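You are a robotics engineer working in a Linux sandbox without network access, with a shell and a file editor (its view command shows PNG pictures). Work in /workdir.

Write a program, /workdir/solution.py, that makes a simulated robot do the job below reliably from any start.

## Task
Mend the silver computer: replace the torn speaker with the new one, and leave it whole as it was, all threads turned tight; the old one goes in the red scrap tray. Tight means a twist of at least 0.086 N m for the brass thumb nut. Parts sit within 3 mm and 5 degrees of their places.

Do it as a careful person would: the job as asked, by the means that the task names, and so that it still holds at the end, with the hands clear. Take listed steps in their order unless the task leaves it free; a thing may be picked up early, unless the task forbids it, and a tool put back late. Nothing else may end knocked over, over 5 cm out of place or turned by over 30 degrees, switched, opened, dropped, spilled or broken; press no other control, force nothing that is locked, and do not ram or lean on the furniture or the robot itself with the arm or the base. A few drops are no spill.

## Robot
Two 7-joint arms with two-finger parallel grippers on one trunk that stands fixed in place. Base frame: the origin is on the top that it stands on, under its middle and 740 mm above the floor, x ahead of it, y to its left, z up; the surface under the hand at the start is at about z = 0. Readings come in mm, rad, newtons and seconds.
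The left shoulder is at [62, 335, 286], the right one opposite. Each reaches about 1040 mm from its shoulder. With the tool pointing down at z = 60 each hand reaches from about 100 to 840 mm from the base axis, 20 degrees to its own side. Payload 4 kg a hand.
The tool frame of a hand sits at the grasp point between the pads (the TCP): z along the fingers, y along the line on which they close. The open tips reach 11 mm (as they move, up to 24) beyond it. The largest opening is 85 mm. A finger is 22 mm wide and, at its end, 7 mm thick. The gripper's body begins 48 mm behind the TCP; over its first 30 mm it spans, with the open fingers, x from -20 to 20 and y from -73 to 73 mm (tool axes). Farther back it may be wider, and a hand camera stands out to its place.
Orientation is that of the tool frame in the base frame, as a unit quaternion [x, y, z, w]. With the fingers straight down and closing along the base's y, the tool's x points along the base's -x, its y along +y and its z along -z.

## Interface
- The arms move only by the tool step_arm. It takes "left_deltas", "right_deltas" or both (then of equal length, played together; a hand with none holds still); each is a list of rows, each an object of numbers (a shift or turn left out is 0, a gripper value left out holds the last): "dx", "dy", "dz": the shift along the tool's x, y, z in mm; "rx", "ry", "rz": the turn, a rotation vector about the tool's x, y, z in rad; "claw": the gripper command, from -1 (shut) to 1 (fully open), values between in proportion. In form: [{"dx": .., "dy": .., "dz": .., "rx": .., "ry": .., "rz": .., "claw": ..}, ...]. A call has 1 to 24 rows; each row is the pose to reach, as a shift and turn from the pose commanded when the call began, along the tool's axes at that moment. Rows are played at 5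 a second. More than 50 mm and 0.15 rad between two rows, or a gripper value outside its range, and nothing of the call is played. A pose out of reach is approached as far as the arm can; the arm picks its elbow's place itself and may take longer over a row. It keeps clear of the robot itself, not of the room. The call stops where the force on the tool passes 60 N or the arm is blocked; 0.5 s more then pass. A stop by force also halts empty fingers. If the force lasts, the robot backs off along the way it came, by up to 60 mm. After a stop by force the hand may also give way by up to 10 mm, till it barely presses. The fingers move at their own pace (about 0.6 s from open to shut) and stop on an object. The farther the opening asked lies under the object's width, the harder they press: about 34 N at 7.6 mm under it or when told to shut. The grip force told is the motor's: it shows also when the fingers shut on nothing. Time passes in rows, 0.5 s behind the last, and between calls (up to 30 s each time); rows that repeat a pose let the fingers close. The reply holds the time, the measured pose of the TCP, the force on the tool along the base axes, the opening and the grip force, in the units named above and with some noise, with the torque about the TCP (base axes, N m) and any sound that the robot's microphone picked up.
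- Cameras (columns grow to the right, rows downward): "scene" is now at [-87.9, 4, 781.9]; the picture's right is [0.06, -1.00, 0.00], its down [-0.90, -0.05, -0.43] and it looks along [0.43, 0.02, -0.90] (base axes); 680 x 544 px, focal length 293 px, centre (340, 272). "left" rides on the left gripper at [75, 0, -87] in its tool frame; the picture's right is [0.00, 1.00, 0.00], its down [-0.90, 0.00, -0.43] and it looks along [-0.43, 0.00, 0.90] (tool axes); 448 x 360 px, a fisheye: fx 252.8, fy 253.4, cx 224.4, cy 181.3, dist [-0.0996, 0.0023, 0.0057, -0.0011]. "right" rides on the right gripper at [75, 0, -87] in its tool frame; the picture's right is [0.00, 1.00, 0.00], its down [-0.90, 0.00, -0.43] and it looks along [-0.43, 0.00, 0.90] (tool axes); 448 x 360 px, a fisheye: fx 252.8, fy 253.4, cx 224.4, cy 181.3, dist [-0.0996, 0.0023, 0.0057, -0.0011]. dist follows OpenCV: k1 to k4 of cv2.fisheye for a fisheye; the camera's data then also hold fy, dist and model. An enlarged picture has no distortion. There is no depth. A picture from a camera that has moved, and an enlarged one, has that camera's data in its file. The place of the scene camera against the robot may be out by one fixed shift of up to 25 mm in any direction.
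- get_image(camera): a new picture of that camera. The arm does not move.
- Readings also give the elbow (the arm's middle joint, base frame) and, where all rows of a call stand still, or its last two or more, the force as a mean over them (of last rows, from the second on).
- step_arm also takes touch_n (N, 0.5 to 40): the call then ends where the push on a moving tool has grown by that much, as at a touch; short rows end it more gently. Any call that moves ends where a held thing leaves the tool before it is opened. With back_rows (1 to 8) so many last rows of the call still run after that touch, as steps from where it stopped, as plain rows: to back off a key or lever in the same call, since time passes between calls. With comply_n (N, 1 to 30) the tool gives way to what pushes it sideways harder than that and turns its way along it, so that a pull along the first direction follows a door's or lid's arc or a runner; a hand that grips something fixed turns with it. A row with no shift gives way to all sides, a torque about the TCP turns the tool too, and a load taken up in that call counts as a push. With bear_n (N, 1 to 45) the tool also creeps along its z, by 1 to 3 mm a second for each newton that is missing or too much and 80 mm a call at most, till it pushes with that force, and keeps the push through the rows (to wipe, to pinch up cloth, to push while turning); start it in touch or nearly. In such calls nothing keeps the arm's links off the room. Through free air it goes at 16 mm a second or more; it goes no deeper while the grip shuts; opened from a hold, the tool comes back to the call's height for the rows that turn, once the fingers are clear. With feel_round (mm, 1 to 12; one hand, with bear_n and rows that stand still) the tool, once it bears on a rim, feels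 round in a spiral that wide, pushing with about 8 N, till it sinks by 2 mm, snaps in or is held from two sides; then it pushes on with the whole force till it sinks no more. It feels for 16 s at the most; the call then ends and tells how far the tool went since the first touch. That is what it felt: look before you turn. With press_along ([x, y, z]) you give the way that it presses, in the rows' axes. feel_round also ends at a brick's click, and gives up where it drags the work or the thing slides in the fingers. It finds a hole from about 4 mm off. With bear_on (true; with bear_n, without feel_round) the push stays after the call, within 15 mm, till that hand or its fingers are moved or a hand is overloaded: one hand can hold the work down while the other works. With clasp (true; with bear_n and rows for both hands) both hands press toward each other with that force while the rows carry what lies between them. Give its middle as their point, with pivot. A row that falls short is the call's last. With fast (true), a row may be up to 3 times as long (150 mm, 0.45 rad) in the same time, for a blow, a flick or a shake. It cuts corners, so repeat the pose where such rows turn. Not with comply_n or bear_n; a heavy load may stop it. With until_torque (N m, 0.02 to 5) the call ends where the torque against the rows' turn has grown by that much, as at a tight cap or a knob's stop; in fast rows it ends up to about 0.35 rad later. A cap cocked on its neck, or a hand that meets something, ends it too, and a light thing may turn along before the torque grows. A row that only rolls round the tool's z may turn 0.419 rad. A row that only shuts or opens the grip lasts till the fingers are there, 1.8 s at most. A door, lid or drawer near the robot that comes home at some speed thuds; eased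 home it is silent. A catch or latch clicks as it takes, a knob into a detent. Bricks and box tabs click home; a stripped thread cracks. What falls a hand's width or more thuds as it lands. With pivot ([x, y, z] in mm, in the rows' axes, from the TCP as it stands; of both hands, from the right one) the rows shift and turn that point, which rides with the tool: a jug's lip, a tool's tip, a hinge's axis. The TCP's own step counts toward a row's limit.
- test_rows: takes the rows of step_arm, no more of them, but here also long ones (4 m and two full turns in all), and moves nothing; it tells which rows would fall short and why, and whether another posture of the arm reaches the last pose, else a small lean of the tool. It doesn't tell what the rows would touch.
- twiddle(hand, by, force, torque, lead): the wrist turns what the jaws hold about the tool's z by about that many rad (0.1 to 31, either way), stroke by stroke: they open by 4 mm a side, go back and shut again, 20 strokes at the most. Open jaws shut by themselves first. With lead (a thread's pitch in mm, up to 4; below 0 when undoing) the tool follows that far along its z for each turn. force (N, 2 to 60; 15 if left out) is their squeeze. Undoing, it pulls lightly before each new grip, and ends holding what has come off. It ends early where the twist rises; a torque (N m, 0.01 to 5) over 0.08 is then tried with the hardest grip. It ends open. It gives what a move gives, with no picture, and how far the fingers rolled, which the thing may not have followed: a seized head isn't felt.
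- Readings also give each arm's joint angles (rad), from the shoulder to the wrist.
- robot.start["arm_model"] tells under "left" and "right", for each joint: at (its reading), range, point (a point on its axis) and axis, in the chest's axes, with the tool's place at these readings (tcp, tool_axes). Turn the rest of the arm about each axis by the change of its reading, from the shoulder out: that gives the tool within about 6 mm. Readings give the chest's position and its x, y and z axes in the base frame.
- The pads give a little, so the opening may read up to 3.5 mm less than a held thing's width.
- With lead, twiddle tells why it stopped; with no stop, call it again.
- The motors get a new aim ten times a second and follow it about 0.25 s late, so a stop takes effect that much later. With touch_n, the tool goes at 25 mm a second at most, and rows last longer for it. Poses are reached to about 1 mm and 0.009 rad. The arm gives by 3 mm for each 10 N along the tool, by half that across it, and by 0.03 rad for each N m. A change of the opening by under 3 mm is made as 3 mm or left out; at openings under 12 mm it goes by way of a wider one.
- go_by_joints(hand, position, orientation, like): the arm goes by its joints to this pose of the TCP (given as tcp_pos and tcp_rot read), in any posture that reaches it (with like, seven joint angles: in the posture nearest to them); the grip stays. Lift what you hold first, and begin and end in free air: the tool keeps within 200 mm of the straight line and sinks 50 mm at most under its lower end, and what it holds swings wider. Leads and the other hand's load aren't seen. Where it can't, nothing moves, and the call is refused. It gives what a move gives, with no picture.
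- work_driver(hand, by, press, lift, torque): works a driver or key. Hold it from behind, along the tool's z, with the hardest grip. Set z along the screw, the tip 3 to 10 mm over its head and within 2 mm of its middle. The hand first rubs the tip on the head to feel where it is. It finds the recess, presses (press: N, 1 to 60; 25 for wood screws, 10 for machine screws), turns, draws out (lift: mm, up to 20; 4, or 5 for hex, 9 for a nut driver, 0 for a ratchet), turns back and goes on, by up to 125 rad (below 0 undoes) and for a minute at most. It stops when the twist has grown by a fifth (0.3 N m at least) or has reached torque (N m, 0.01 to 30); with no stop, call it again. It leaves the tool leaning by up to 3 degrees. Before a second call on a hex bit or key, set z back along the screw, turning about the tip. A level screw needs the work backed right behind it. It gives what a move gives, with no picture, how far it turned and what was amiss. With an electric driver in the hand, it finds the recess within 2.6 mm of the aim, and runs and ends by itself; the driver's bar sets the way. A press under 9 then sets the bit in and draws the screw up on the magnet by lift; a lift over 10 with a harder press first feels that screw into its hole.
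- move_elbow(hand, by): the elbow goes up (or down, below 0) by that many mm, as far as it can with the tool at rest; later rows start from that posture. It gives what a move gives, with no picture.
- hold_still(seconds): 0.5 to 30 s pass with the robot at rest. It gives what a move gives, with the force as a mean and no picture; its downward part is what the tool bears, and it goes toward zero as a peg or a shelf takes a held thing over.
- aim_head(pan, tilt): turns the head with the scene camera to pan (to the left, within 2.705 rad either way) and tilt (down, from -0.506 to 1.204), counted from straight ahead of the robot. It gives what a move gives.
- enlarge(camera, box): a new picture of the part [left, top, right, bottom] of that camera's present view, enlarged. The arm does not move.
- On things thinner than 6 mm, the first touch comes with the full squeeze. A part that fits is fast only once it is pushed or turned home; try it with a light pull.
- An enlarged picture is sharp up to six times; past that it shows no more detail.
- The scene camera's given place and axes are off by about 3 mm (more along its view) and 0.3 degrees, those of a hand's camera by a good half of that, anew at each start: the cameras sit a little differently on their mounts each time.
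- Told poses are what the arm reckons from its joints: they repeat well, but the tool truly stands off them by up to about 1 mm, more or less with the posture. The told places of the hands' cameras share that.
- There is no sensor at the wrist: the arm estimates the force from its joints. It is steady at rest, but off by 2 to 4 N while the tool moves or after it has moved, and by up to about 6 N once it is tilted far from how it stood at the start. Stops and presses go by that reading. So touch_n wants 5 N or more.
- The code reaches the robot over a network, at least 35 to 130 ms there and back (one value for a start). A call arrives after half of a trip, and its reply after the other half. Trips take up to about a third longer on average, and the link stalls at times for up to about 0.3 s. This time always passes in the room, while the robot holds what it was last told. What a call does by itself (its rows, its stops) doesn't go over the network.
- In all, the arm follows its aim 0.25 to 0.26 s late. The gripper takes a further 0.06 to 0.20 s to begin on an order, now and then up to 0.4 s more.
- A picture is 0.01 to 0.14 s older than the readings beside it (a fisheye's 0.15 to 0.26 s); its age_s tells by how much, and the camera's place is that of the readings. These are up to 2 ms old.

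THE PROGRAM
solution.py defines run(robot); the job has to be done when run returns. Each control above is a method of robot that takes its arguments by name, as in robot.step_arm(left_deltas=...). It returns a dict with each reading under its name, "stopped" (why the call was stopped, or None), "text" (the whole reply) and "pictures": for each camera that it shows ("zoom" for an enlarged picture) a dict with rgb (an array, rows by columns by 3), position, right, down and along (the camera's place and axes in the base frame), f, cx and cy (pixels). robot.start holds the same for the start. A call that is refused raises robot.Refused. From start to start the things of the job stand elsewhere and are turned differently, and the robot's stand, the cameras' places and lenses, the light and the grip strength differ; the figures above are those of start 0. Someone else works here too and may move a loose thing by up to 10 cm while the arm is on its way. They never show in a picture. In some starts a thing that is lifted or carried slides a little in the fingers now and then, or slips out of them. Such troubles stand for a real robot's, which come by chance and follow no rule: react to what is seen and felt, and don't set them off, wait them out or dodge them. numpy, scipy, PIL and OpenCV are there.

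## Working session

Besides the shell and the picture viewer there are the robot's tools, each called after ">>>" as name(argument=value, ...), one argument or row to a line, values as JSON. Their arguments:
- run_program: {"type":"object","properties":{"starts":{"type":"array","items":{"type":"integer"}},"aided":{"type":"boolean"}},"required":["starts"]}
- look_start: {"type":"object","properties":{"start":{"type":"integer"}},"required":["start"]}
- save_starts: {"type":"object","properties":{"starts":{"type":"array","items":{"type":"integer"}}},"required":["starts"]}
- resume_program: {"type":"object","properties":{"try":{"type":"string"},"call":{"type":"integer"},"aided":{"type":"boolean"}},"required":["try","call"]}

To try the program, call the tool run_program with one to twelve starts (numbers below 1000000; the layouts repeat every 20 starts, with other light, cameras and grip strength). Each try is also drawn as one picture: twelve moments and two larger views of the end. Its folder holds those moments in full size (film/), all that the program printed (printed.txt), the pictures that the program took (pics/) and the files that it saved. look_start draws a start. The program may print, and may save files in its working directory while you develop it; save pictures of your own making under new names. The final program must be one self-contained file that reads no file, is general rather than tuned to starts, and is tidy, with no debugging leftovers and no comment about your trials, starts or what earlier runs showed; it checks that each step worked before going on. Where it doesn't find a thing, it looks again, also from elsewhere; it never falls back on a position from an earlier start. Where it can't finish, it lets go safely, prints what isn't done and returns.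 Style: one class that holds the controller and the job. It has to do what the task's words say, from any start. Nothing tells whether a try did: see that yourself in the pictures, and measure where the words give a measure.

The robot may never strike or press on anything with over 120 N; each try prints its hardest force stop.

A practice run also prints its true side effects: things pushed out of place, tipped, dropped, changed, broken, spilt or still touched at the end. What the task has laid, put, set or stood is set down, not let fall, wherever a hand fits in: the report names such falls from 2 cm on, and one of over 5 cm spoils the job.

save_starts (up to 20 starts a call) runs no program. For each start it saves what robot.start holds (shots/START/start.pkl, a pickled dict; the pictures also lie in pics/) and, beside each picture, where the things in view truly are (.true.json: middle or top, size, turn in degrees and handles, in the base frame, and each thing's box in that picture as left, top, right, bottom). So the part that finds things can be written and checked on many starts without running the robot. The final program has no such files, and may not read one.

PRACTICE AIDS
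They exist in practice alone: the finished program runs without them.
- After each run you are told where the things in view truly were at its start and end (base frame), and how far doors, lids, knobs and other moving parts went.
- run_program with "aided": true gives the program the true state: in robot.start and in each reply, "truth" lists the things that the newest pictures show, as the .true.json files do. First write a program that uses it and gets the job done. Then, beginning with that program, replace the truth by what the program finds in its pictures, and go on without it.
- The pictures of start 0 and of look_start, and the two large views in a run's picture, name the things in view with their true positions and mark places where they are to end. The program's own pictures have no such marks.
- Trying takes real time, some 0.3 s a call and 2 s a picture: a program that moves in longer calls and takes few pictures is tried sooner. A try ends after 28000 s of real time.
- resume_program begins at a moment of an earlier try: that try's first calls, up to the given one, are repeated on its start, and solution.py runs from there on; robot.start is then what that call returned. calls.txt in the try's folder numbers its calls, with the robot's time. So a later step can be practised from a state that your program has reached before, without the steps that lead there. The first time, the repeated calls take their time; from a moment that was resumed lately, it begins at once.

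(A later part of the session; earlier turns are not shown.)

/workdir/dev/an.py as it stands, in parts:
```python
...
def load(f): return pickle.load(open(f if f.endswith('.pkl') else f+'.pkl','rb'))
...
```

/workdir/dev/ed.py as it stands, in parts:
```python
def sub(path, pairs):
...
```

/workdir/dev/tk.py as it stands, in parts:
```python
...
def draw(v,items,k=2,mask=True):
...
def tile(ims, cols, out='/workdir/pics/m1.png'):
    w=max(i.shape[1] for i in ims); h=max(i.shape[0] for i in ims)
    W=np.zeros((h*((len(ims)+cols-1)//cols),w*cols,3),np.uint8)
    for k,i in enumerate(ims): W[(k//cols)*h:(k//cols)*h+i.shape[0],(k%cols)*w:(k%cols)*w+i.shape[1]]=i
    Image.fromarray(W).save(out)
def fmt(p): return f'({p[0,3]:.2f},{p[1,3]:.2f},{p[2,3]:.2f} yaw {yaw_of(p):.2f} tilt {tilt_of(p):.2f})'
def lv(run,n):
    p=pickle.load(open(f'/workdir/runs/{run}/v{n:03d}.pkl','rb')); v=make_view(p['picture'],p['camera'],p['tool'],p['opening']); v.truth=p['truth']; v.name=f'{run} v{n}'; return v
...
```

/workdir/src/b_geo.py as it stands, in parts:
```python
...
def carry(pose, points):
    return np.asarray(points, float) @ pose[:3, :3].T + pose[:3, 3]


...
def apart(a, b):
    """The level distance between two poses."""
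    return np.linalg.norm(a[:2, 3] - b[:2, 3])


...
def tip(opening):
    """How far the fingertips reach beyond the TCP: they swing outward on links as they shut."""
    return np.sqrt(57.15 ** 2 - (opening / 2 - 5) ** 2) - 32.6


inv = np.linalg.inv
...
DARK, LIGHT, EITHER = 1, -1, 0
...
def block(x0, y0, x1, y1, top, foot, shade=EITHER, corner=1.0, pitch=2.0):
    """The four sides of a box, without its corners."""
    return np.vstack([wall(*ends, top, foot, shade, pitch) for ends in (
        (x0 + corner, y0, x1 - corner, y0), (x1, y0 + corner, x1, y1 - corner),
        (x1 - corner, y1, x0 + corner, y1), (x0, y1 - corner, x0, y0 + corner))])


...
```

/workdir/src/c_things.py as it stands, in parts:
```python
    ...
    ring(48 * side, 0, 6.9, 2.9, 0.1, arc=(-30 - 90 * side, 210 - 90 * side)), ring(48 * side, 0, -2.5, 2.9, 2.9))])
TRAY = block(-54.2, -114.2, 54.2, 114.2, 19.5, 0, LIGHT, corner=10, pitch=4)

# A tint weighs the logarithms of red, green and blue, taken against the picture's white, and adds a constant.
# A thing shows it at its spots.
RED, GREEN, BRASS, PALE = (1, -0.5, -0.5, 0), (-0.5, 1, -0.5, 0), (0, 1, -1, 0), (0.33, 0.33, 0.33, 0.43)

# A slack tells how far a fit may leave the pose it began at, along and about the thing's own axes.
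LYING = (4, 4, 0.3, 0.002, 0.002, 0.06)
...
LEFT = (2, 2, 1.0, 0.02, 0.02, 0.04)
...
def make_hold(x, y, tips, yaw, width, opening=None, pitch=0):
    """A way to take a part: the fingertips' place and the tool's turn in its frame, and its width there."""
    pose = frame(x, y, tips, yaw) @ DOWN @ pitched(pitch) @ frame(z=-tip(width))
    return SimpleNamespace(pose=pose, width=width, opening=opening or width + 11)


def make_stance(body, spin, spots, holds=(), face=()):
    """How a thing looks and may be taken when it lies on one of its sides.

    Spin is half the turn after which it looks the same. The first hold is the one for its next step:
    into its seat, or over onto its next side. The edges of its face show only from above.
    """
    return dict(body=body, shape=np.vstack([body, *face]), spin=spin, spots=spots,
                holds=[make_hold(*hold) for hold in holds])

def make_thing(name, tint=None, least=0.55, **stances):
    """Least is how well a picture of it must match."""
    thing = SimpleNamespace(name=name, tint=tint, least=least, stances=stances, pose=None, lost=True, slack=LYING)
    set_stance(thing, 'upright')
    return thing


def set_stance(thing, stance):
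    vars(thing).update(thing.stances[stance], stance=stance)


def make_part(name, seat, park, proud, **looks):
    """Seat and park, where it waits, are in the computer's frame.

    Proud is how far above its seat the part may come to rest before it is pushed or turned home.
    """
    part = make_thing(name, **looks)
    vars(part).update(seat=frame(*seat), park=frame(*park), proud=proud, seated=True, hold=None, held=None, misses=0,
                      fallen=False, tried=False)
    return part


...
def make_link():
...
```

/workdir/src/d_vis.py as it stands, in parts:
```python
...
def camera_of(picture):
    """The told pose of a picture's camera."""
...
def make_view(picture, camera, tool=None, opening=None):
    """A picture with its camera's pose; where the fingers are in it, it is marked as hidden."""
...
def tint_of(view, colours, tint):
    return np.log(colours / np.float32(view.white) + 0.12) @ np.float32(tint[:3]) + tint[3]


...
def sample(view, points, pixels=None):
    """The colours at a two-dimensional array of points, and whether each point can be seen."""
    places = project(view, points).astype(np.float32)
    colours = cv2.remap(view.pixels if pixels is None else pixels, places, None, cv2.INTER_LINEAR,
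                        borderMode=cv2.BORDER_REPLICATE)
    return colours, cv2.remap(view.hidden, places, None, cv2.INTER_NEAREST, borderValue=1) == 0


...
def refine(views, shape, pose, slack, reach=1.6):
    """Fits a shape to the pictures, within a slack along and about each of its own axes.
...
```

```bash
cd /workdir && sed -n 340,680p src/e_job.py
```

```text
            raise RuntimeError(f'the {" and the ".join(missing)} could not be found')

    def hover(self, thing, place, opening=None):
        """Brings the tool, or what it holds, over a place on a thing, and gives the tool's pose for that place."""
        def goal():
            return thing.pose @ place @ (inv(self.load.held) if self.load else np.eye(4))

        self.seek(thing)
        self.travel(at_height(goal(), max(HOVER, goal()[2, 3] + 18)), opening)
        view = self.look()
        if thing is not self.bench:
            self.spot(thing, view)
        if apart(self.aim, goal()) > 2 or np.linalg.norm(turn_of(inv(self.aim) @ goal())) > 0.03:
            self.travel(at_height(goal(), self.aim[2, 3]))
        return goal()

    def overlook(self, x, y, yaw):
        """Gives the pose at which the computer shows from a place above it."""
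        self.travel(at_height(self.computer.pose @ frame(x, y, 0, yaw) @ DOWN, 85), 85)
        return self.spot(self.computer, self.look(), SHOWN).pose

    def align_camera(self, thing, true):
        """Corrects where the camera sits on the hand, by how far it has just misplaced a thing."""
        error = (thing.pose[:3, 3] - true[:3, 3]) @ self.tool[:3, :3]
        if np.linalg.norm(error) > 9:
            raise RuntimeError(f'two looks at the {thing.name} do not agree')
        self.mounts[self.hand], thing.pose = rigid(-error) @ self.mounts[self.hand], true

    def survey(self):
        """Finds the computer, and from two opposite views of it how the camera really sits; a third checks that."""
        self.mounts[self.hand], self.computer.lost = self.told_mounts[self.hand], True
        self.seek(self.computer)
        first, second = self.overlook(20, 0, 0), self.overlook(-20, 0, -180)
        true = frame(*(first[:2, 3] + second[:2, 3]) / 2, 0, yaw_of(second))
        self.computer.pose = at_height(second, (first[2, 3] + second[2, 3]) / 2)
        self.align_camera(self.computer, true)
        if np.linalg.norm((self.overlook(0, -20, -90) - true)[:3, 3]) > 3.5:
            raise RuntimeError('the looks at the computer do not agree')
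        self.computer.pose = self.bench.pose = true

    # ------------------------------------------------------------ handling parts

    def choose_hold(self, part):
        """Gives a hold for a loose part, after each miss another, and brings the hand for it into use."""
        choices = []
        for hold in part.holds:
            goal = part.pose @ hold.pose
            hand = 'left' if stretch('right', goal) < NEAREST and stretch('left', goal) < FARTHEST else 'right'
            awkward = abs(wrap(yaw_of(goal) - MIDDLE_TURNS[hand])) > EASY_TURNS[hand]
            if hold is not part.holds[0] or (hand == 'right' and not awkward):
                choices.append((hand, SimpleNamespace(**{**vars(hold), 'pose': hold.pose @ frame(yaw=180 * awkward)})))
        hand, hold = choices[part.misses % len(choices)]
        self.use(hand)
        if hand == 'left':
            known = part.pose
            self.travel(at_height(known @ hold.pose, HOVER), hold.opening)
            self.spot(part, self.look(), SHOWN)
            self.align_camera(part, known)
        return hold

    def fetch(self, part):
        """Takes a part from wherever it is, and lifts it clear."""
        if self.load is part:
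            return
        if part.seated:
            part.hold = part.holds[0]
            goal = self.hover(self.computer, part.seat @ part.hold.pose, part.hold.opening)
            part.pose = self.computer.pose @ part.seat
        else:
            self.seek(part)
            part.hold = self.choose_hold(part)
            goal = self.hover(part, part.hold.pose, part.hold.opening)
        part.lost, part.misses = True, part.misses + 1
        if self.lower(goal, beyond=0 if part.seated else min(3, part.misses - 1)) > 2.5:
            raise RuntimeError(f'the fingers met something on the way to the {part.name}')
        part.held = inv(part.hold.pose)
        if part in self.nuts and apart(goal, self.computer.pose @ part.seat) < 3:
            self.unscrew(part)
        else:
            self.pull_off(part, goal)
        self.load = part
        self.mark(part, False)
        part.lost, part.misses = False, 0

    def close_on(self, part):
        self.grip(0)
        if abs(self.opening - part.hold.width) > 4:
            self.grip(part.hold.opening)
            raise RuntimeError(f'the fingers did not close on the {part.name}')

    def pulls_free(self, force):
        """Pulls a short way at what is in the fingers; if that holds fast, the tool goes back."""
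        start = self.aim
        if not self.plumb(raised(start, 8.5), 1.5, touch_n=force) and self.tool[2, 3] > start[2, 3] + 6:
            return True
        self.plumb(at_height(self.aim, start[2, 3]))
        return False

    def pull_off(self, part, goal):
        """Grips a part and draws it up; one that would take the computer along is gripped anew."""
        for _ in range(5):
            self.close_on(part)
            part.held = rigid((inv(self.tool) @ goal)[:3, 3] * [1, 0, 1]) @ inv(part.hold.pose)
            if self.pulls_free(25):
                return
            self.grip(part.hold.opening)
        raise RuntimeError(f'the {part.name} does not come away')

    def let_go(self):
        """Opens the fingers; the part counts as lost till it is seen again."""
        part, self.load = self.load, None
        part.pose, part.lost = self.tool @ part.held, True
        self.grip(part.hold.opening)

    def set_down(self, part, thing, places):
        """Stands the held part on the first of these places on a thing that is within reach and free."""
        for place in places:
            if stretch(self.hand, thing.pose @ place) < FARTHEST and self.lower(self.hover(thing, place), beyond=6) < 5:
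                self.let_go()
                part.pose, part.slack = levelled(part.pose, (thing.pose @ place)[2, 3]), LYING
                self.rise()
                self.spot(part, self.look())
                return
        raise RuntimeError(f'there is no free place for the {part.name}')

    def park(self, part):
        """Lays a part aside; the new speaker is turned so that the right hand can take it as it has to."""
        turn = frame(yaw=125 - yaw_of(part.hold.pose) if part is self.new else 0)
        places = [frame(x, y) @ part.park @ turn for x, y in ((0, 0), (0, -25))]
        self.set_down(part, self.bench, places + [frame(68, -175, BOARD) @ turn])

    def holds_well(self, part):
        """Whether the right hand has a part as it needs it for the seat."""
        off = part.held @ part.holds[0].pose
        return (self.hand == 'right' and not part.lost and np.all(np.abs(off[:3, 3]) < [6, 3, 3.5])
                and np.linalg.norm(turn_of(off)) < 0.09)

    def tip_over(self, part):
        """Leans the hand far over on the free board, and lets the held part sink onto its next side."""
        place = self.bench.pose @ TIPPING_PLACE
        goal = place @ frame(yaw=-90) @ DOWN @ pitched(60) @ frame(11, 0, -tip(part.hold.width))
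        self.travel(at_height(goal, HOVER))
        if self.lower(goal) > 4:
            raise RuntimeError(f'there is no room to turn the {part.name} over')
        self.plumb(raised(self.aim, 1))
        self.let_go()
        set_stance(part, 'toppled' if part.stance == 'upturned' else 'upright')
        part.pose, part.fallen = place, True
        self.rise()

    def present(self, part):
        """Brings a part over its seat, and gives the tool's goal.

        Where needed it is first turned the right way up, or laid aside to be taken anew.
        """
        for _ in range(8):
            self.fetch(part)
            if self.holds_well(part) and part.stance != 'upright':
                self.tip_over(part)
                continue
            if self.holds_well(part):
                goal = self.hover(self.computer, part.seat)
                if self.holds_well(part):
                    return goal
            self.park(part)
        raise RuntimeError(f'the {part.name} cannot be taken as it has to')

    def unscrew(self, nut):
        """Turns a nut off its stud, stroke by stroke, and ends holding it."""
        free = (self.computer.pose @ nut.seat @ nut.holds[0].pose)[2, 3] + THREAD
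        height = self.aim[2, 3]
        for _ in range(14):
            self.roll(STROKE[0])
            self.close_on(nut)
            self.roll(STROKE[1])
            height += STROKE_RISE
            if height > free - 0.3 and self.pulls_free(6):
                return
            self.grip(nut.hold.opening)
            self.plumb(at_height(self.aim, min(height, free)))
        raise RuntimeError(f'the {nut.name} does not come off')

    def start_thread(self, nut):
        """Turns the held nut about its own axis till its thread has caught."""
        axis = levelled(self.aim @ nut.held, 0)

        def turn_to(wrist):
            turns = np.linspace(0, wrist - self.wrist, int(abs(wrist - self.wrist) / 7.5) + 2)[1:]
            self.follow([axis @ frame(yaw=turn) @ inv(axis) @ self.aim for turn in turns])

        for _ in range(3):
            self.plumb(raised(self.aim, -1))
            turn_to(STROKE[0])
            if not self.pulls_free(6):
                return
            turn_to(STROKE[1])
            self.lower(raised(self.aim, -7), 8)
        raise RuntimeError(f'the thread of the {nut.name} does not catch')

    def run_down(self, nut):
        """Spins a nut that has caught down its stud."""
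        stud = self.computer.pose @ nut.seat @ nut.hold.pose
        for stroke in range(1, 6):
            self.plumb(frame(*stud[:2, 3], stud[2, 3] + THREAD - stroke * STROKE_RISE, yaw_of(self.aim)) @ DOWN)
            self.roll(STROKE[1])
            self.close_on(nut)
            stopped = self.roll(STROKE[0], until_torque=0.2)
            self.grip(nut.hold.opening)
            if stopped:
                return

    def press_home(self, clip):
        """Presses a part that lies in its seat into its catches, with the shut fingertips."""
        top = self.computer.pose @ clip.seat @ frame(z=clip.shape[:, 2].max() + tip(0), yaw=-90) @ DOWN
        self.travel(at_height(top, HOVER), 0)
        self.lower(top)
        for force in (22, 32):
            if not self.snapped:
                self.plumb(raised(self.aim, -18), 1, touch_n=force)
        self.rise()
        self.grip(clip.hold.opening)

    def check_seat(self, part, above):
        """Looks whether a part lies in its seat, or no more than so far above it."""
        view = self.look()
        self.spot(part, view, LEFT)
        self.spot(self.computer, view)
        off = inv(self.computer.pose @ part.seat) @ part.pose
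        if np.any(np.abs(off[:3, 3]) > [1.8, 1.8, above]) or np.linalg.norm(turn_of(off)) > 0.05:
            raise RuntimeError(f'the {part.name} does not sit in its seat')

    # ------------------------------------------------------------ the steps

    def take_off(self, part):
        self.fetch(part)
        self.park(part)

    def in_tray(self, part):
        inside = np.abs(carry(inv(self.tray.pose) @ part.pose, part.shape[:, :3])[:, :2]) < [53, 113]
        return inside.all() and part.pose[2, 3] < TRAY_FLOOR + 4

    def scrap(self, part):
        if not part.seated and self.load is None:
            self.seek(part, self.tray)
            if self.in_tray(part):
                return
        self.fetch(part)
        turn = 180 * (abs(wrap(yaw_of(self.tray.pose @ part.hold.pose) - MIDDLE_TURNS[self.hand])) > 90)
        self.set_down(part, self.tray, [frame(yaw=turn) @ frame(-0.4 * part.hold.pose[0, 3], 0, TRAY_FLOOR - BOARD)])
        if not self.in_tray(part):
            raise RuntimeError(f'the {part.name} is not inside the tray')

    def fit(self, part):
        """Puts a part into its seat. A small one that has not gone in since it fell may be upside down."""
        if part.seated:
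            return
        if part.fallen and part.tried and 'upturned' in part.stances:
            set_stance(part, 'upturned')
        part.tried = False
        goal = self.present(part)
        part.tried, self.snapped = True, False
        for count, (x, y) in enumerate(((0, 0), (0, 0.9), (0, -0.9), (0.9, 0), (-0.9, 0))):
            if self.lower(frame(x, y) @ goal, 8) < part.proud + 0.6 * count:
                break
            self.plumb(raised(self.aim, 4), 4)
        else:
            self.park(part)
            raise RuntimeError(f'the {part.name} does not go into its seat')
        if part in self.nuts:
            self.start_thread(part)
            self.let_go()
            part.pose, part.lost = self.computer.pose @ part.seat, False
            self.mark(part, True)
            self.run_down(part)
            return
        self.let_go()
        self.rise()
        self.check_seat(part, part.proud + 0.7)
        if part in self.clips:
            self.press_home(part)
            self.check_seat(part, 2.5)
            if not self.snapped:
                raise RuntimeError(f'the {part.name} did not snap in')
        self.mark(part, True)

    def tighten(self, nut):
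        """Turns a nut tight; a second try must find that it does not go on turning."""
        if self.aim[2, 3] > HOVER - 3:
            self.lower(raised(self.hover(self.computer, nut.seat @ nut.hold.pose, nut.hold.opening), 1), beyond=0)
        for attempt in range(6):
            reply = self.call('twiddle', hand=self.hand, by=14, lead=PITCH, force=18, torque=TIGHT)
            self.aim = self.tool
            if attempt and 'twist' in reply['text'] and abs(reply['fingers rolled']) < 0.6:
                self.rise()
                return
        self.rise()
        raise RuntimeError(f'the {nut.name} does not get tight')

    def attempt(self, step, *arguments):
        """Tries a step till it has worked, a dozen times at the most."""
        for _ in range(12):
            try:
                step(*arguments)
                return True
            except (RuntimeError, self.robot.Refused) as trouble:
                print(f'Trouble: {trouble}.')
                for part in arguments:
                    part.lost |= part in self.parts and not part.seated and part is not self.load
        return False

    def clear_hands(self):
        """Sets down on the spot what is still held, and takes the hand away."""
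        if self.load is not None:
            self.lower(at_height(self.aim, 20))
            self.let_go()
        self.rest()

    def run(self):
        steps = [('find the computer', self.survey), ('find the tray and the new speaker', self.seek, self.tray, self.new)]
        steps += [(f'take off the {part.name}', self.take_off, part) for part in self.covers[::-1]]
        steps += [('lay the torn speaker in the scrap tray', self.scrap, self.old)]
        for part in (self.new, *self.covers):
            steps += [(f'fit the {part.name}', self.fit, part)]
            if part in self.nuts:
                steps += [(f'tighten the {part.name}', self.tighten, part)]
        while steps and self.attempt(*steps[0][1:]):
            steps.pop(0)
        if self.load is not None:
            self.attempt(self.take_off, self.load)
        self.attempt(self.clear_hands)
        print('Not done: ' + '; '.join(step[0] for step in steps) + '.' if steps else 'The speaker is replaced.')


def run(robot):
    SpeakerRepair(robot).run()
```

```bash
cd /workdir && cat dev/build.sh dev/exp.sh dev/dbg.py dev/e15.py dev/tk.py; ls runs old dev
```

```text
#!/bin/bash
# build.sh [dev [limit [stop]]]
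cd /workdir
cat src/a_head.py src/b_geo.py src/c_things.py src/d_vis.py src/e_job.py > solution.py
if [ "$1" = dev ]; then cat dev/dbg.py >> solution.py; echo "LIMIT=${2:-3000}; STOP=${3:-None}" >> solution.py; fi
python3 -m pyflakes solution.py 2>/dev/null; python3 -c "import ast;ast.parse(open('solution.py').read())"; wc -l solution.py
#!/bin/bash
cd /workdir; dev/build.sh dev ${2:-900} "'exp'" >/dev/null; cat dev/$1.py >> solution.py; python3 -m pyflakes solution.py 2>/dev/null; python3 -c "import ast;ast.parse(open('solution.py').read())"


# ======== development only
import pickle, time, traceback, random
def fmt(p): return 'None' if p is None else f'({p[0,3]:.1f},{p[1,3]:.1f},{p[2,3]:.1f} y{yaw_of(p):.1f} t{tilt_of(p):.1f})'
NAMES={'torn speaker':'torn speaker','new speaker':'new speaker','bracket':'speaker bracket','near thumb nut':'brass thumb nut','far thumb nut':'brass thumb nut','guard':'green speaker guard','link':'white speaker link','computer':'silver computer','scrap tray':'red scrap tray'}
DROP=0
class Debug(SpeakerRepair):
    def __init__(s, robot):
        s.f=open('log.txt','w'); s.n=0; s.t0=time.time(); s.views=[]; s.truth=[]; s.drops={}; s.rng=random.Random(int(sum(robot.start['pictures']['right']['rgb'][100:110].ravel().tolist())))
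        super().__init__(robot)
    def log(s,*a): print(f"{s.n:4d} {s.readings['time_s']:6.1f}",*a,file=s.f,flush=True)
    def call(s,control,**kw):
        s.n+=1
        if s.n>2500 or time.time()-s.t0>LIMIT: raise SystemError('budget used up')
        r=super().call(control,**kw)
        if control=='get_image': s.truth=r.get('truth') or []
        e=[l[:230] for l in r['text'].split('\n') if not l.startswith(('left_','right_','left joints','right joints','chest','head','time','truth'))]
        if control!='get_image':
            o={k:(len(v) if k.endswith('deltas') else v) for k,v in kw.items()}
            s.log('   ',control[:5],' '.join(f'{k[:7]}={v}' for k,v in o.items()),fmt(s.tool),'F',s.readings[s.hand+'_contact_force'],'o',s.opening,s.arm(),'|'.join(e).replace('the force on the tool changed by as much as was asked; the commanded pose','TOUCH'))
        return r
    def arm(s):
        S=np.append(SHOULDERS[s.hand],286); W=carry(s.tool,[0,0,-310]); E=np.array(s.readings[s.hand+'_elbow'])
        a=unit(W-S); up=unit(np.array([0,0,1])-a*a[2]); e=E-S
        return f"sw{np.degrees(np.arctan2(e@np.cross(a,up),e@up)):.0f} ey{E[1]:.0f} J"+','.join(f'{np.degrees(j):.0f}' for j in s.readings[s.hand+'_joint angles'])
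    def true(s,thing,pose):
        c=[t for t in s.truth if t['name']==NAMES.get(thing.name) and 'centre' in t]
        if not c or pose is None: return ''
        t=min(c,key=lambda t:np.hypot(*(np.array(t['centre'][:2])-pose[:2,3])))
        q=frame(*t['centre'][:2],t['foot_top_z'][0],t['yaw']+90)
        if thing is s.computer: q=q@frame(-58,-59,-8)
        h=t['size'][2]/2*(thing is not s.computer)
        d=carry(pose,[0,0,h])-q[:3,3]; d[2]=pose[2,3]-q[2,3] if t['tilt']<2 else carry(pose,[0,0,h])[2]-t['centre'][2]
        return f"TRUE {fmt(q)} tilt {t['tilt']} ERR {d[0]:.1f} {d[1]:.1f} {d[2]:.1f} {wrap(yaw_of(pose)-yaw_of(q),2*thing.spin or 1e-3):.1f}"
    def look(s):
        s.vn=len(s.views); s.views.append(None); view=super().look()
        pickle.dump(dict(picture=view.picture,camera=view.camera,tool=view.tool,opening=s.opening,truth=s.truth),open(f'v{s.vn:03d}.pkl','wb'))
        return view
    def keep(s,kind,thing,before,fit,**more):
        with open('fits.pkl','ab') as f: pickle.dump(dict(n=s.vn,kind=kind,name=thing.name,stance=thing.stance,before=before,fit=fit and vars(fit),seated=[p.name for p in s.parts if p.seated],load=s.load and (s.load.name,s.load.held),poses={t.name:t.pose for t in [s.computer,s.tray,*s.parts]},**more),f)
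        p=fit.pose if fit else before
        s.log(f'v{s.vn} {kind} {thing.name}'+(' '+thing.stance.upper())*(thing.stance!='upright'), (f'{fmt(fit.pose)} seen {fit.seen:.2f} match {fit.match:.2f}' if fit else 'NOT FOUND'), s.true(thing,p))
    def spot(s,thing,view,*a):
        b=thing.pose; fit=None
        try: fit=super().spot(thing,view,*a); return fit
        finally: s.keep('spot',thing,b,fit)
    def sight(s,thing,views):
        b=thing.pose; t=time.process_time(); fit=super().sight(thing,views); s.keep('sight',thing,b,fit); s.log(f'      cpu {time.process_time()-t:.1f}'); return fit
    def measure_load(s,view):
        b=view.tool@s.load.held; fit=super().measure_load(view); s.keep('load',s.load,b,fit)
        d=s.load.held@s.load.hold.pose; s.log('      in hand',np.round(d[:3,3],1),np.round(np.degrees(turn_of(d)),1)); return fit
    def lower(s,goal,*a,**k):
        g=super().lower(goal,*a,**k); s.log(f'  lower gap {g:.1f} off {np.round(s.tool[:2,3]-goal[:2,3],1)}'); return g
    def choose_hold(s,part):
        h=super().choose_hold(part); s.log('  hold',s.hand,fmt(h.pose),h.width,'misses',part.misses); return h
    def follow(s,poses,opening=None,**o):
        if DROP and s.load and not o and opening is None and len(poses)>3 and apart(poses[0],poses[-1])>60 and s.drops.get(s.load.name,0)<DROP and s.rng.random()<0.6:
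            s.drops[s.load.name]=s.drops.get(s.load.name,0)+1
            k=s.rng.randrange(0,min(len(poses)-3,18)); piece=poses[:k+2]
            rows=[dict(zip(('dx','dy','dz','rx','ry','rz'),map(float,[*q[:3,3],*turn_of(q)]))) for q in inv(s.aim)@np.array(piece)]
            for r in rows[k:]: r['claw']=(s.load.hold.width+8)/42.5-1
            s.log('DROP',s.load.name,fmt(poses[k]))
            part=s.load; s.load=None; s.play(rows,piece[-1]); s.load=part; s.let_go(); part.fallen,part.tried=True,False
            raise RuntimeError(f'the {part.name} was dropped on purpose')
        return super().follow(poses,opening,**o)
    def attempt(s,step,*a):
        s.log('=====',step.__name__,*[x.name for x in a],f'real {time.time()-s.t0:.0f}')
        if STOP and (step.__name__,*[x.name for x in a])==STOP: raise SystemExit
        def wrapped(*b):
            try: step(*b)
            except Exception as e: s.log('!!!!!',repr(e)[:200]); raise
        return super().attempt(wrapped,*a)
def run(robot):
    d=Debug(robot)
    try:
        if STOP=='exp': exp(d)
        else: d.run()
    except SystemExit: pass
    print('calls',d.n,'real',round(time.time()-d.t0))

def exp(d):
    link,guard,nut=d.clips[1],d.clips[0],d.nuts[1]
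    kind={455:'nut',487:'nut',451:'link',434:'end'}[round(d.robot.start['right_tcp_pos'][0])]
    fails=[0]
    def go(step,*a):
        def counted(*b):
            try: step(*b)
            except (RuntimeError,d.robot.Refused):
                fails[0]+=1
                if fails[0]>6: raise SystemExit
                raise
        counted.__name__=step.__name__
        if not d.attempt(counted,*a): raise SystemExit
    def zoom(part):
        v=d.look(); uv=project(v,carry(part.pose,[0,0,8])); box=[int(x) for x in np.r_[uv-[45,36],uv+[45,36]]]
        r=d.robot.enlarge(camera='right',box=box); p=r['pictures']['zoom']
        pickle.dump(dict(picture=p,view=d.vn,pose=part.pose,mount=d.mounts['right'],told=d.told_mounts['right']),open(f'zoom{d.vn}.pkl','wb')); d.log('zoom',d.vn,box,p['rgb'].shape,[t for t in d.truth if 'link' in t['name']])
    def turn(part):
        for _ in range(8):
            d.fetch(part)
            if part.stance=='upright': return d.park(part)
            if d.holds_well(part): d.tip_over(part)
            else: d.park(part)
    go(d.survey); go(d.take_off,link)
    if kind=='nut':
        go(d.take_off,guard); go(d.take_off,nut)
        set_stance(nut,'upturned'); go(turn,nut); go(d.fit,nut); go(d.tighten,nut)
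    if kind=='link':
        zoom(link); link.pose=link.pose@frame(yaw=180); link.misses=1
        go(d.fit,link); zoom(link); go(d.take_off,link)
        set_stance(link,'upturned'); go(turn,link); zoom(link); go(d.fit,link); zoom(link)
    if kind=='end':
        def upend(part):
            part.holds=[make_hold(0,0,3.9,-180,15.8,26,-17)]; part.pose=part.pose; d.fetch(part)
            place=d.bench.pose@TIPPING_PLACE
            goal=place@frame(yaw=-90)@DOWN@pitched(70)@frame(16,0,-tip(15.8))
            d.travel(at_height(goal,HOVER)); d.lower(goal,beyond=8); d.plumb(raised(d.aim,0.5)); d.let_go(); set_stance(part,'upright'); part.pose=place; part.fallen=True; d.rise()
        link.pose=link.pose@frame(yaw=0)
        go(upend,link); go(d.take_off,link); go(d.fit,link); zoom(link)
    go(d.clear_hands)
import sys,pickle,glob,json,time
from PIL import Image
def source(*names): return ''.join(open(f'/workdir/src/{n}.py').read() for n in names)
exec(source('a_head','b_geo','c_things','d_vis','e_job'))
NOM=np.eye(4); NOM[:3,:3]=Rotation.from_matrix(np.array([[0,1,0],[-.9023,0,-.4312],[-.4312,0,.9023]]).T).as_matrix(); NOM[:3,3]=[75,0,-87.3]
def loadv(f,mount=None,hand='right'):
    p=pickle.load(open('/workdir/runs/'+f+'.pkl','rb')); tool=camera_of(p)@inv(NOM)
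    if mount is None: mount=rigid((-1.6,1.55,0))@NOM
    v=make_view(p,tool@mount,tool,p['readings'][hand+'_opening']); v.name=f; return v
def draw(v,items,k=2,mask=True):
    im=cv2.resize(v.picture['rgb'],None,fx=k,fy=k,interpolation=cv2.INTER_CUBIC); im=(255*(im/255.)**0.7).astype(np.uint8)
    if mask:
        c,_=cv2.findContours(cv2.resize(v.hidden,None,fx=k,fy=k,interpolation=0),cv2.RETR_LIST,cv2.CHAIN_APPROX_SIMPLE); cv2.drawContours(im,c,-1,(255,0,255),1)
    for shape,pose in items:
        e=measure(v,shape,pose,0.6); uv=(project(v,e.points)+.5)*k
        for i,(u,w) in enumerate(uv):
            if e.in_sight[i]: cv2.circle(im,(int(u),int(w)),1,(0,255,255) if e.found[i] and abs(e.gap[i])<0.1+1.5*e.noise[i] else (255,40,0),-1)
    cv2.putText(im,getattr(v,'name',''),(4,12),0,0.45,(255,255,0),1)
    return im
def tile(ims, cols, out='/workdir/pics/m1.png'):
    w=max(i.shape[1] for i in ims); h=max(i.shape[0] for i in ims)
    W=np.zeros((h*((len(ims)+cols-1)//cols),w*cols,3),np.uint8)
    for k,i in enumerate(ims): W[(k//cols)*h:(k//cols)*h+i.shape[0],(k%cols)*w:(k%cols)*w+i.shape[1]]=i
    Image.fromarray(W).save(out)
def fmt(p): return f'({p[0,3]:.2f},{p[1,3]:.2f},{p[2,3]:.2f} yaw {yaw_of(p):.2f} tilt {tilt_of(p):.2f})'
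def lv(run,n):
    p=pickle.load(open(f'/workdir/runs/{run}/v{n:03d}.pkl','rb')); v=make_view(p['picture'],p['camera'],p['tool'],p['opening']); v.truth=p['truth']; v.name=f'{run} v{n}'; return v
def fits(run):
    out=[]; f=open(f'/workdir/runs/{run}/fits.pkl','rb')
    while True:
        try: out.append(pickle.load(f))
        except EOFError: return out
class R0: start=pickle.load(open('/workdir/shots/6/start.pkl','rb'))
def job(): return SpeakerRepair(R0)
dev:
an.py
ba.pkl
ba.py
build.sh
dbg.py
e1.py
e10.py
e11.py
e12.py
e13.py
e14.py
e15.py
e2.py
e3.py
e4.py
e5.py
e6.py
e7.py
e8.py
e9.py
ed.py
exp.sh
ins.py
lay.py
lf.sh
lg.sh
lib.py
mont.py
spec0.py
t1.py
t10.py
t2.py
t3.py
t4.py
t5.py
t6.py
t7.py
t8.py
t9.py
tk.py
v1.py
v2.py
v3.py
v4.py
v5.py

old:
src_019
src_021
src_022

runs:
002_start0
003_start0
004_start0
005_start0
006_start0
007_start0
008_start0
009_start0
010_start1
010_start18
010_start2
010_start3
010_start4
010_start5
011_start0
012_start0
013_start0
014_start18
015_start0
016_start0
016_start1
016_start2
016_start3
017_start2
018_start0
018_start1
018_start15
018_start18
018_start4
018_start7
019_start0
019_start1
019_start18
019_start4
019_start5
019_start6
019_start8
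019_start9
020_start18
021_start1
021_start18
021_start4
021_start5
021_start6
021_start8
022_start21
022_start22
022_start23
022_start24
022_start25
022_start27
022_start30
022_start32
022_start35
022_start37
023_start44
023_start46
023_start52
023_start58
024_start44
024_start46
024_start52
024_start58
025_start44
025_start46
025_start52
025_start58
```

```bash
cd /workdir && cp -r src old/src_025 && cat > dev/t11.py <<'E'
exec(open('/workdir/dev/tk.py').read())
link=make_link(); ims=[]; faces=[]
for n in (8,16,29,40):
    z=pickle.load(open(f'/workdir/runs/025_start52/zoom{n}.pkl','rb')); v=lv('025_start52',z['view'])
    zoom=make_view(z['picture'], v.camera@inv(camera_of(v.picture))@camera_of(z['picture']))
    fit=refine([zoom],link.shape,z['pose'],LEFT)
    print(n,fmt(z['pose']),fmt(fit.pose),round(fit.match,2),z['picture'].keys())
    x,y=np.meshgrid(np.linspace(-14,14,113),np.linspace(-6,6,49))
    f=sample(zoom,carry(fit.pose,np.dstack([x,y,np.full_like(x,8.2)])))[0]; faces.append(f)
    print('  brass share',np.mean(tint_of(v,f,BRASS)>0.15),np.percentile(tint_of(v,f,BRASS),[5,50,95]))
    ims+= [draw(zoom,[(link.shape,fit.pose)],1,False), cv2.resize(f.astype(np.uint8),None,fx=4,fy=4)]
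g=[f.mean(2) for f in faces]
for a in g: print([ (round(float(cv2.matchTemplate(a,g[0][4:-4,4:-4],cv2.TM_CCOEFF_NORMED).max()),2)), round(float(cv2.matchTemplate(a[::-1,::-1].copy(),g[0][4:-4,4:-4],cv2.TM_CCOEFF_NORMED).max()),2)])
tile(ims,4)
E
rm -f pics/m1.png; python3 dev/t11.py
```

```text
8 (506.24,-300.54,0.05 yaw 0.49 tilt 0.00) (506.70,-300.86,-0.47 yaw 0.39 tilt 0.70) 1.0 dict_keys(['position', 'right', 'down', 'along', 'f', 'cx', 'cy', 'age_s', 'rgb'])
  brass share 0.0 [0.01742291 0.03009926 0.04065134]
16 (236.25,184.49,26.76 yaw 0.10 tilt 1.24) (236.46,183.61,25.66 yaw 0.63 tilt 0.64) 1.0 dict_keys(['position', 'right', 'down', 'along', 'f', 'cx', 'cy', 'age_s', 'rgb'])
  brass share 0.0 [0.01791468 0.03670445 0.04980476]
29 (507.23,-300.52,0.22 yaw 0.90 tilt 0.02) (506.77,-300.30,0.91 yaw 0.43 tilt 0.73) 0.99 dict_keys(['position', 'right', 'down', 'along', 'f', 'cx', 'cy', 'age_s', 'rgb'])
  brass share 0.2304497020046957 [0.0224756  0.03708027 0.50137136]
40 (236.70,184.02,25.94 yaw -0.20 tilt 0.94) (236.90,183.46,25.28 yaw -0.33 tilt 0.36) 0.98 dict_keys(['position', 'right', 'down', 'along', 'f', 'cx', 'cy', 'age_s', 'rgb'])
  brass share 0.0 [0.01806917 0.03704935 0.05126715]
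[1.0, 0.52]
[0.53, 0.96]
[0.06, 0.04]
[0.53, 0.97]
```

View /workdir/pics/m1.png

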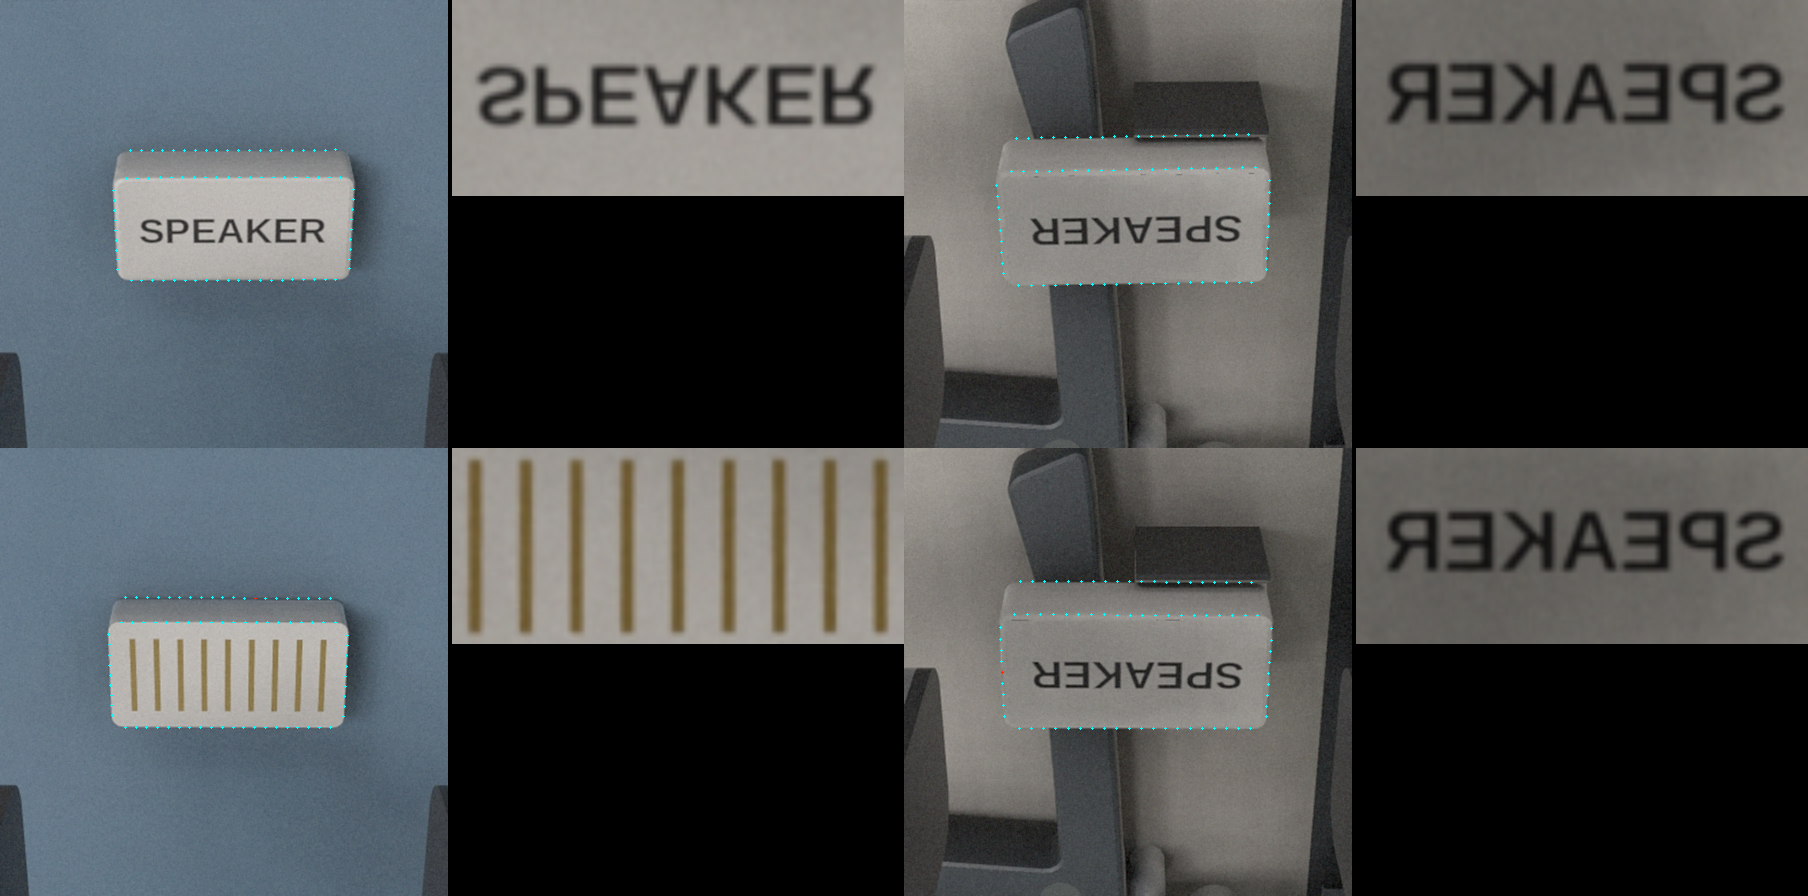

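```bash
cd /workdir && cat dev/ed.py && python3 - <<'E'
exec(open('dev/ed.py').read())
sub('src/c_things.py',[
("""TRAY = block(-54.2, -114.2, 54.2, 114.2, 19.5, 0, LIGHT, corner=10, pitch=4)
""","""TRAY = block(-54.2, -114.2, 54.2, 114.2, 19.5, 0, LIGHT, corner=10, pitch=4)

# Edges that are not looked for, but stand in the way of the fingers.
TRAY_LINING = block(-51, -111, 51, 111, 19.5, 4)
RIM_AND_BOARD = np.vstack([block(-62, -122, 178, 240, 25, 8), block(-70, -401, 270, 250, 8, 0)])
"""),
('''    return SimpleNamespace(pose=pose, width=width, opening=opening or width + 11)
''','''    return SimpleNamespace(pose=pose, width=width, opening=opening or width + 11)


def crowding(hold, tool, obstacles):
    """How many of these points the fingers would meet as they go down to a pose and shut."""
    x, y, z = carry(inv(tool), obstacles).T
    depth = tip(hold.width) - z
    between = (np.abs(y) > hold.width / 2 - 1) & (np.abs(y) < hold.opening / 2 + 8 + 0.3 * depth)
    return np.sum(between & (np.abs(x) < 12) & (depth > 0.5))
'''),
(('def make_thing(','def set_stance('),'''def make_thing(name, tint=None, least=0.55, **stances):
    """Least is how well a picture of it must match. Left is where it was last known to be for sure."""
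    thing = SimpleNamespace(name=name, tint=tint, least=least, stances=stances, slack=LYING,
                            pose=None, lost=True, left=None, missed=[])
    set_stance(thing, 'upright')
    return thing


def misses_at(thing, pose):
    """How often the fingers have reached in vain for a thing that seemed to lie about there."""
    return sum(stance == thing.stance and apart(pose, place) < 20 for stance, place in thing.missed)


def doubt(thing, pose):
    """What speaks against a lost thing lying at a pose."""
    return 0.001 * apart(pose, thing.left) + 0.04 * misses_at(thing, pose)


'''),
("""hold=None, held=None, misses=0,
                      fallen=False, tried=False)""","""hold=None, held=None,
                      fallen=False, tried=False)"""),
])
E
sed -n 85,115p src/c_things.py
```

```text
def sub(path, pairs):
    s=open(path).read()
    for a,b in pairs:
        if isinstance(a,tuple):
            assert s.count(a[0])==1,(path,a[0],s.count(a[0]))
            i=s.index(a[0]); j=s.index(a[1],i+1) if a[1] else len(s); s=s[:i]+b+s[j:]
        else:
            assert s.count(a)==1,(path,a,s.count(a))
            s=s.replace(a,b)
    open(path,'w').write(s)


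def make_stance(body, spin, spots, holds=(), face=()):
    """How a thing looks and may be taken when it lies on one of its sides.

    Spin is half the turn after which it looks the same. The first hold is the one for its next step:
    into its seat, or over onto its next side. The edges of its face show only from above.
    """
    return dict(body=body, shape=np.vstack([body, *face]), spin=spin, spots=spots,
                holds=[make_hold(*hold) for hold in holds])


def make_thing(name, tint=None, least=0.55, **stances):
    """Least is how well a picture of it must match. Left is where it was last known to be for sure."""
    thing = SimpleNamespace(name=name, tint=tint, least=least, stances=stances, slack=LYING,
                            pose=None, lost=True, left=None, missed=[])
    set_stance(thing, 'upright')
    return thing


def misses_at(thing, pose):
    """How often the fingers have reached in vain for a thing that seemed to lie about there."""
    return sum(stance == thing.stance and apart(pose, place) < 20 for stance, place in thing.missed)


def doubt(thing, pose):
    """What speaks against a lost thing lying at a pose."""
    return 0.001 * apart(pose, thing.left) + 0.04 * misses_at(thing, pose)


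def set_stance(thing, stance):
```

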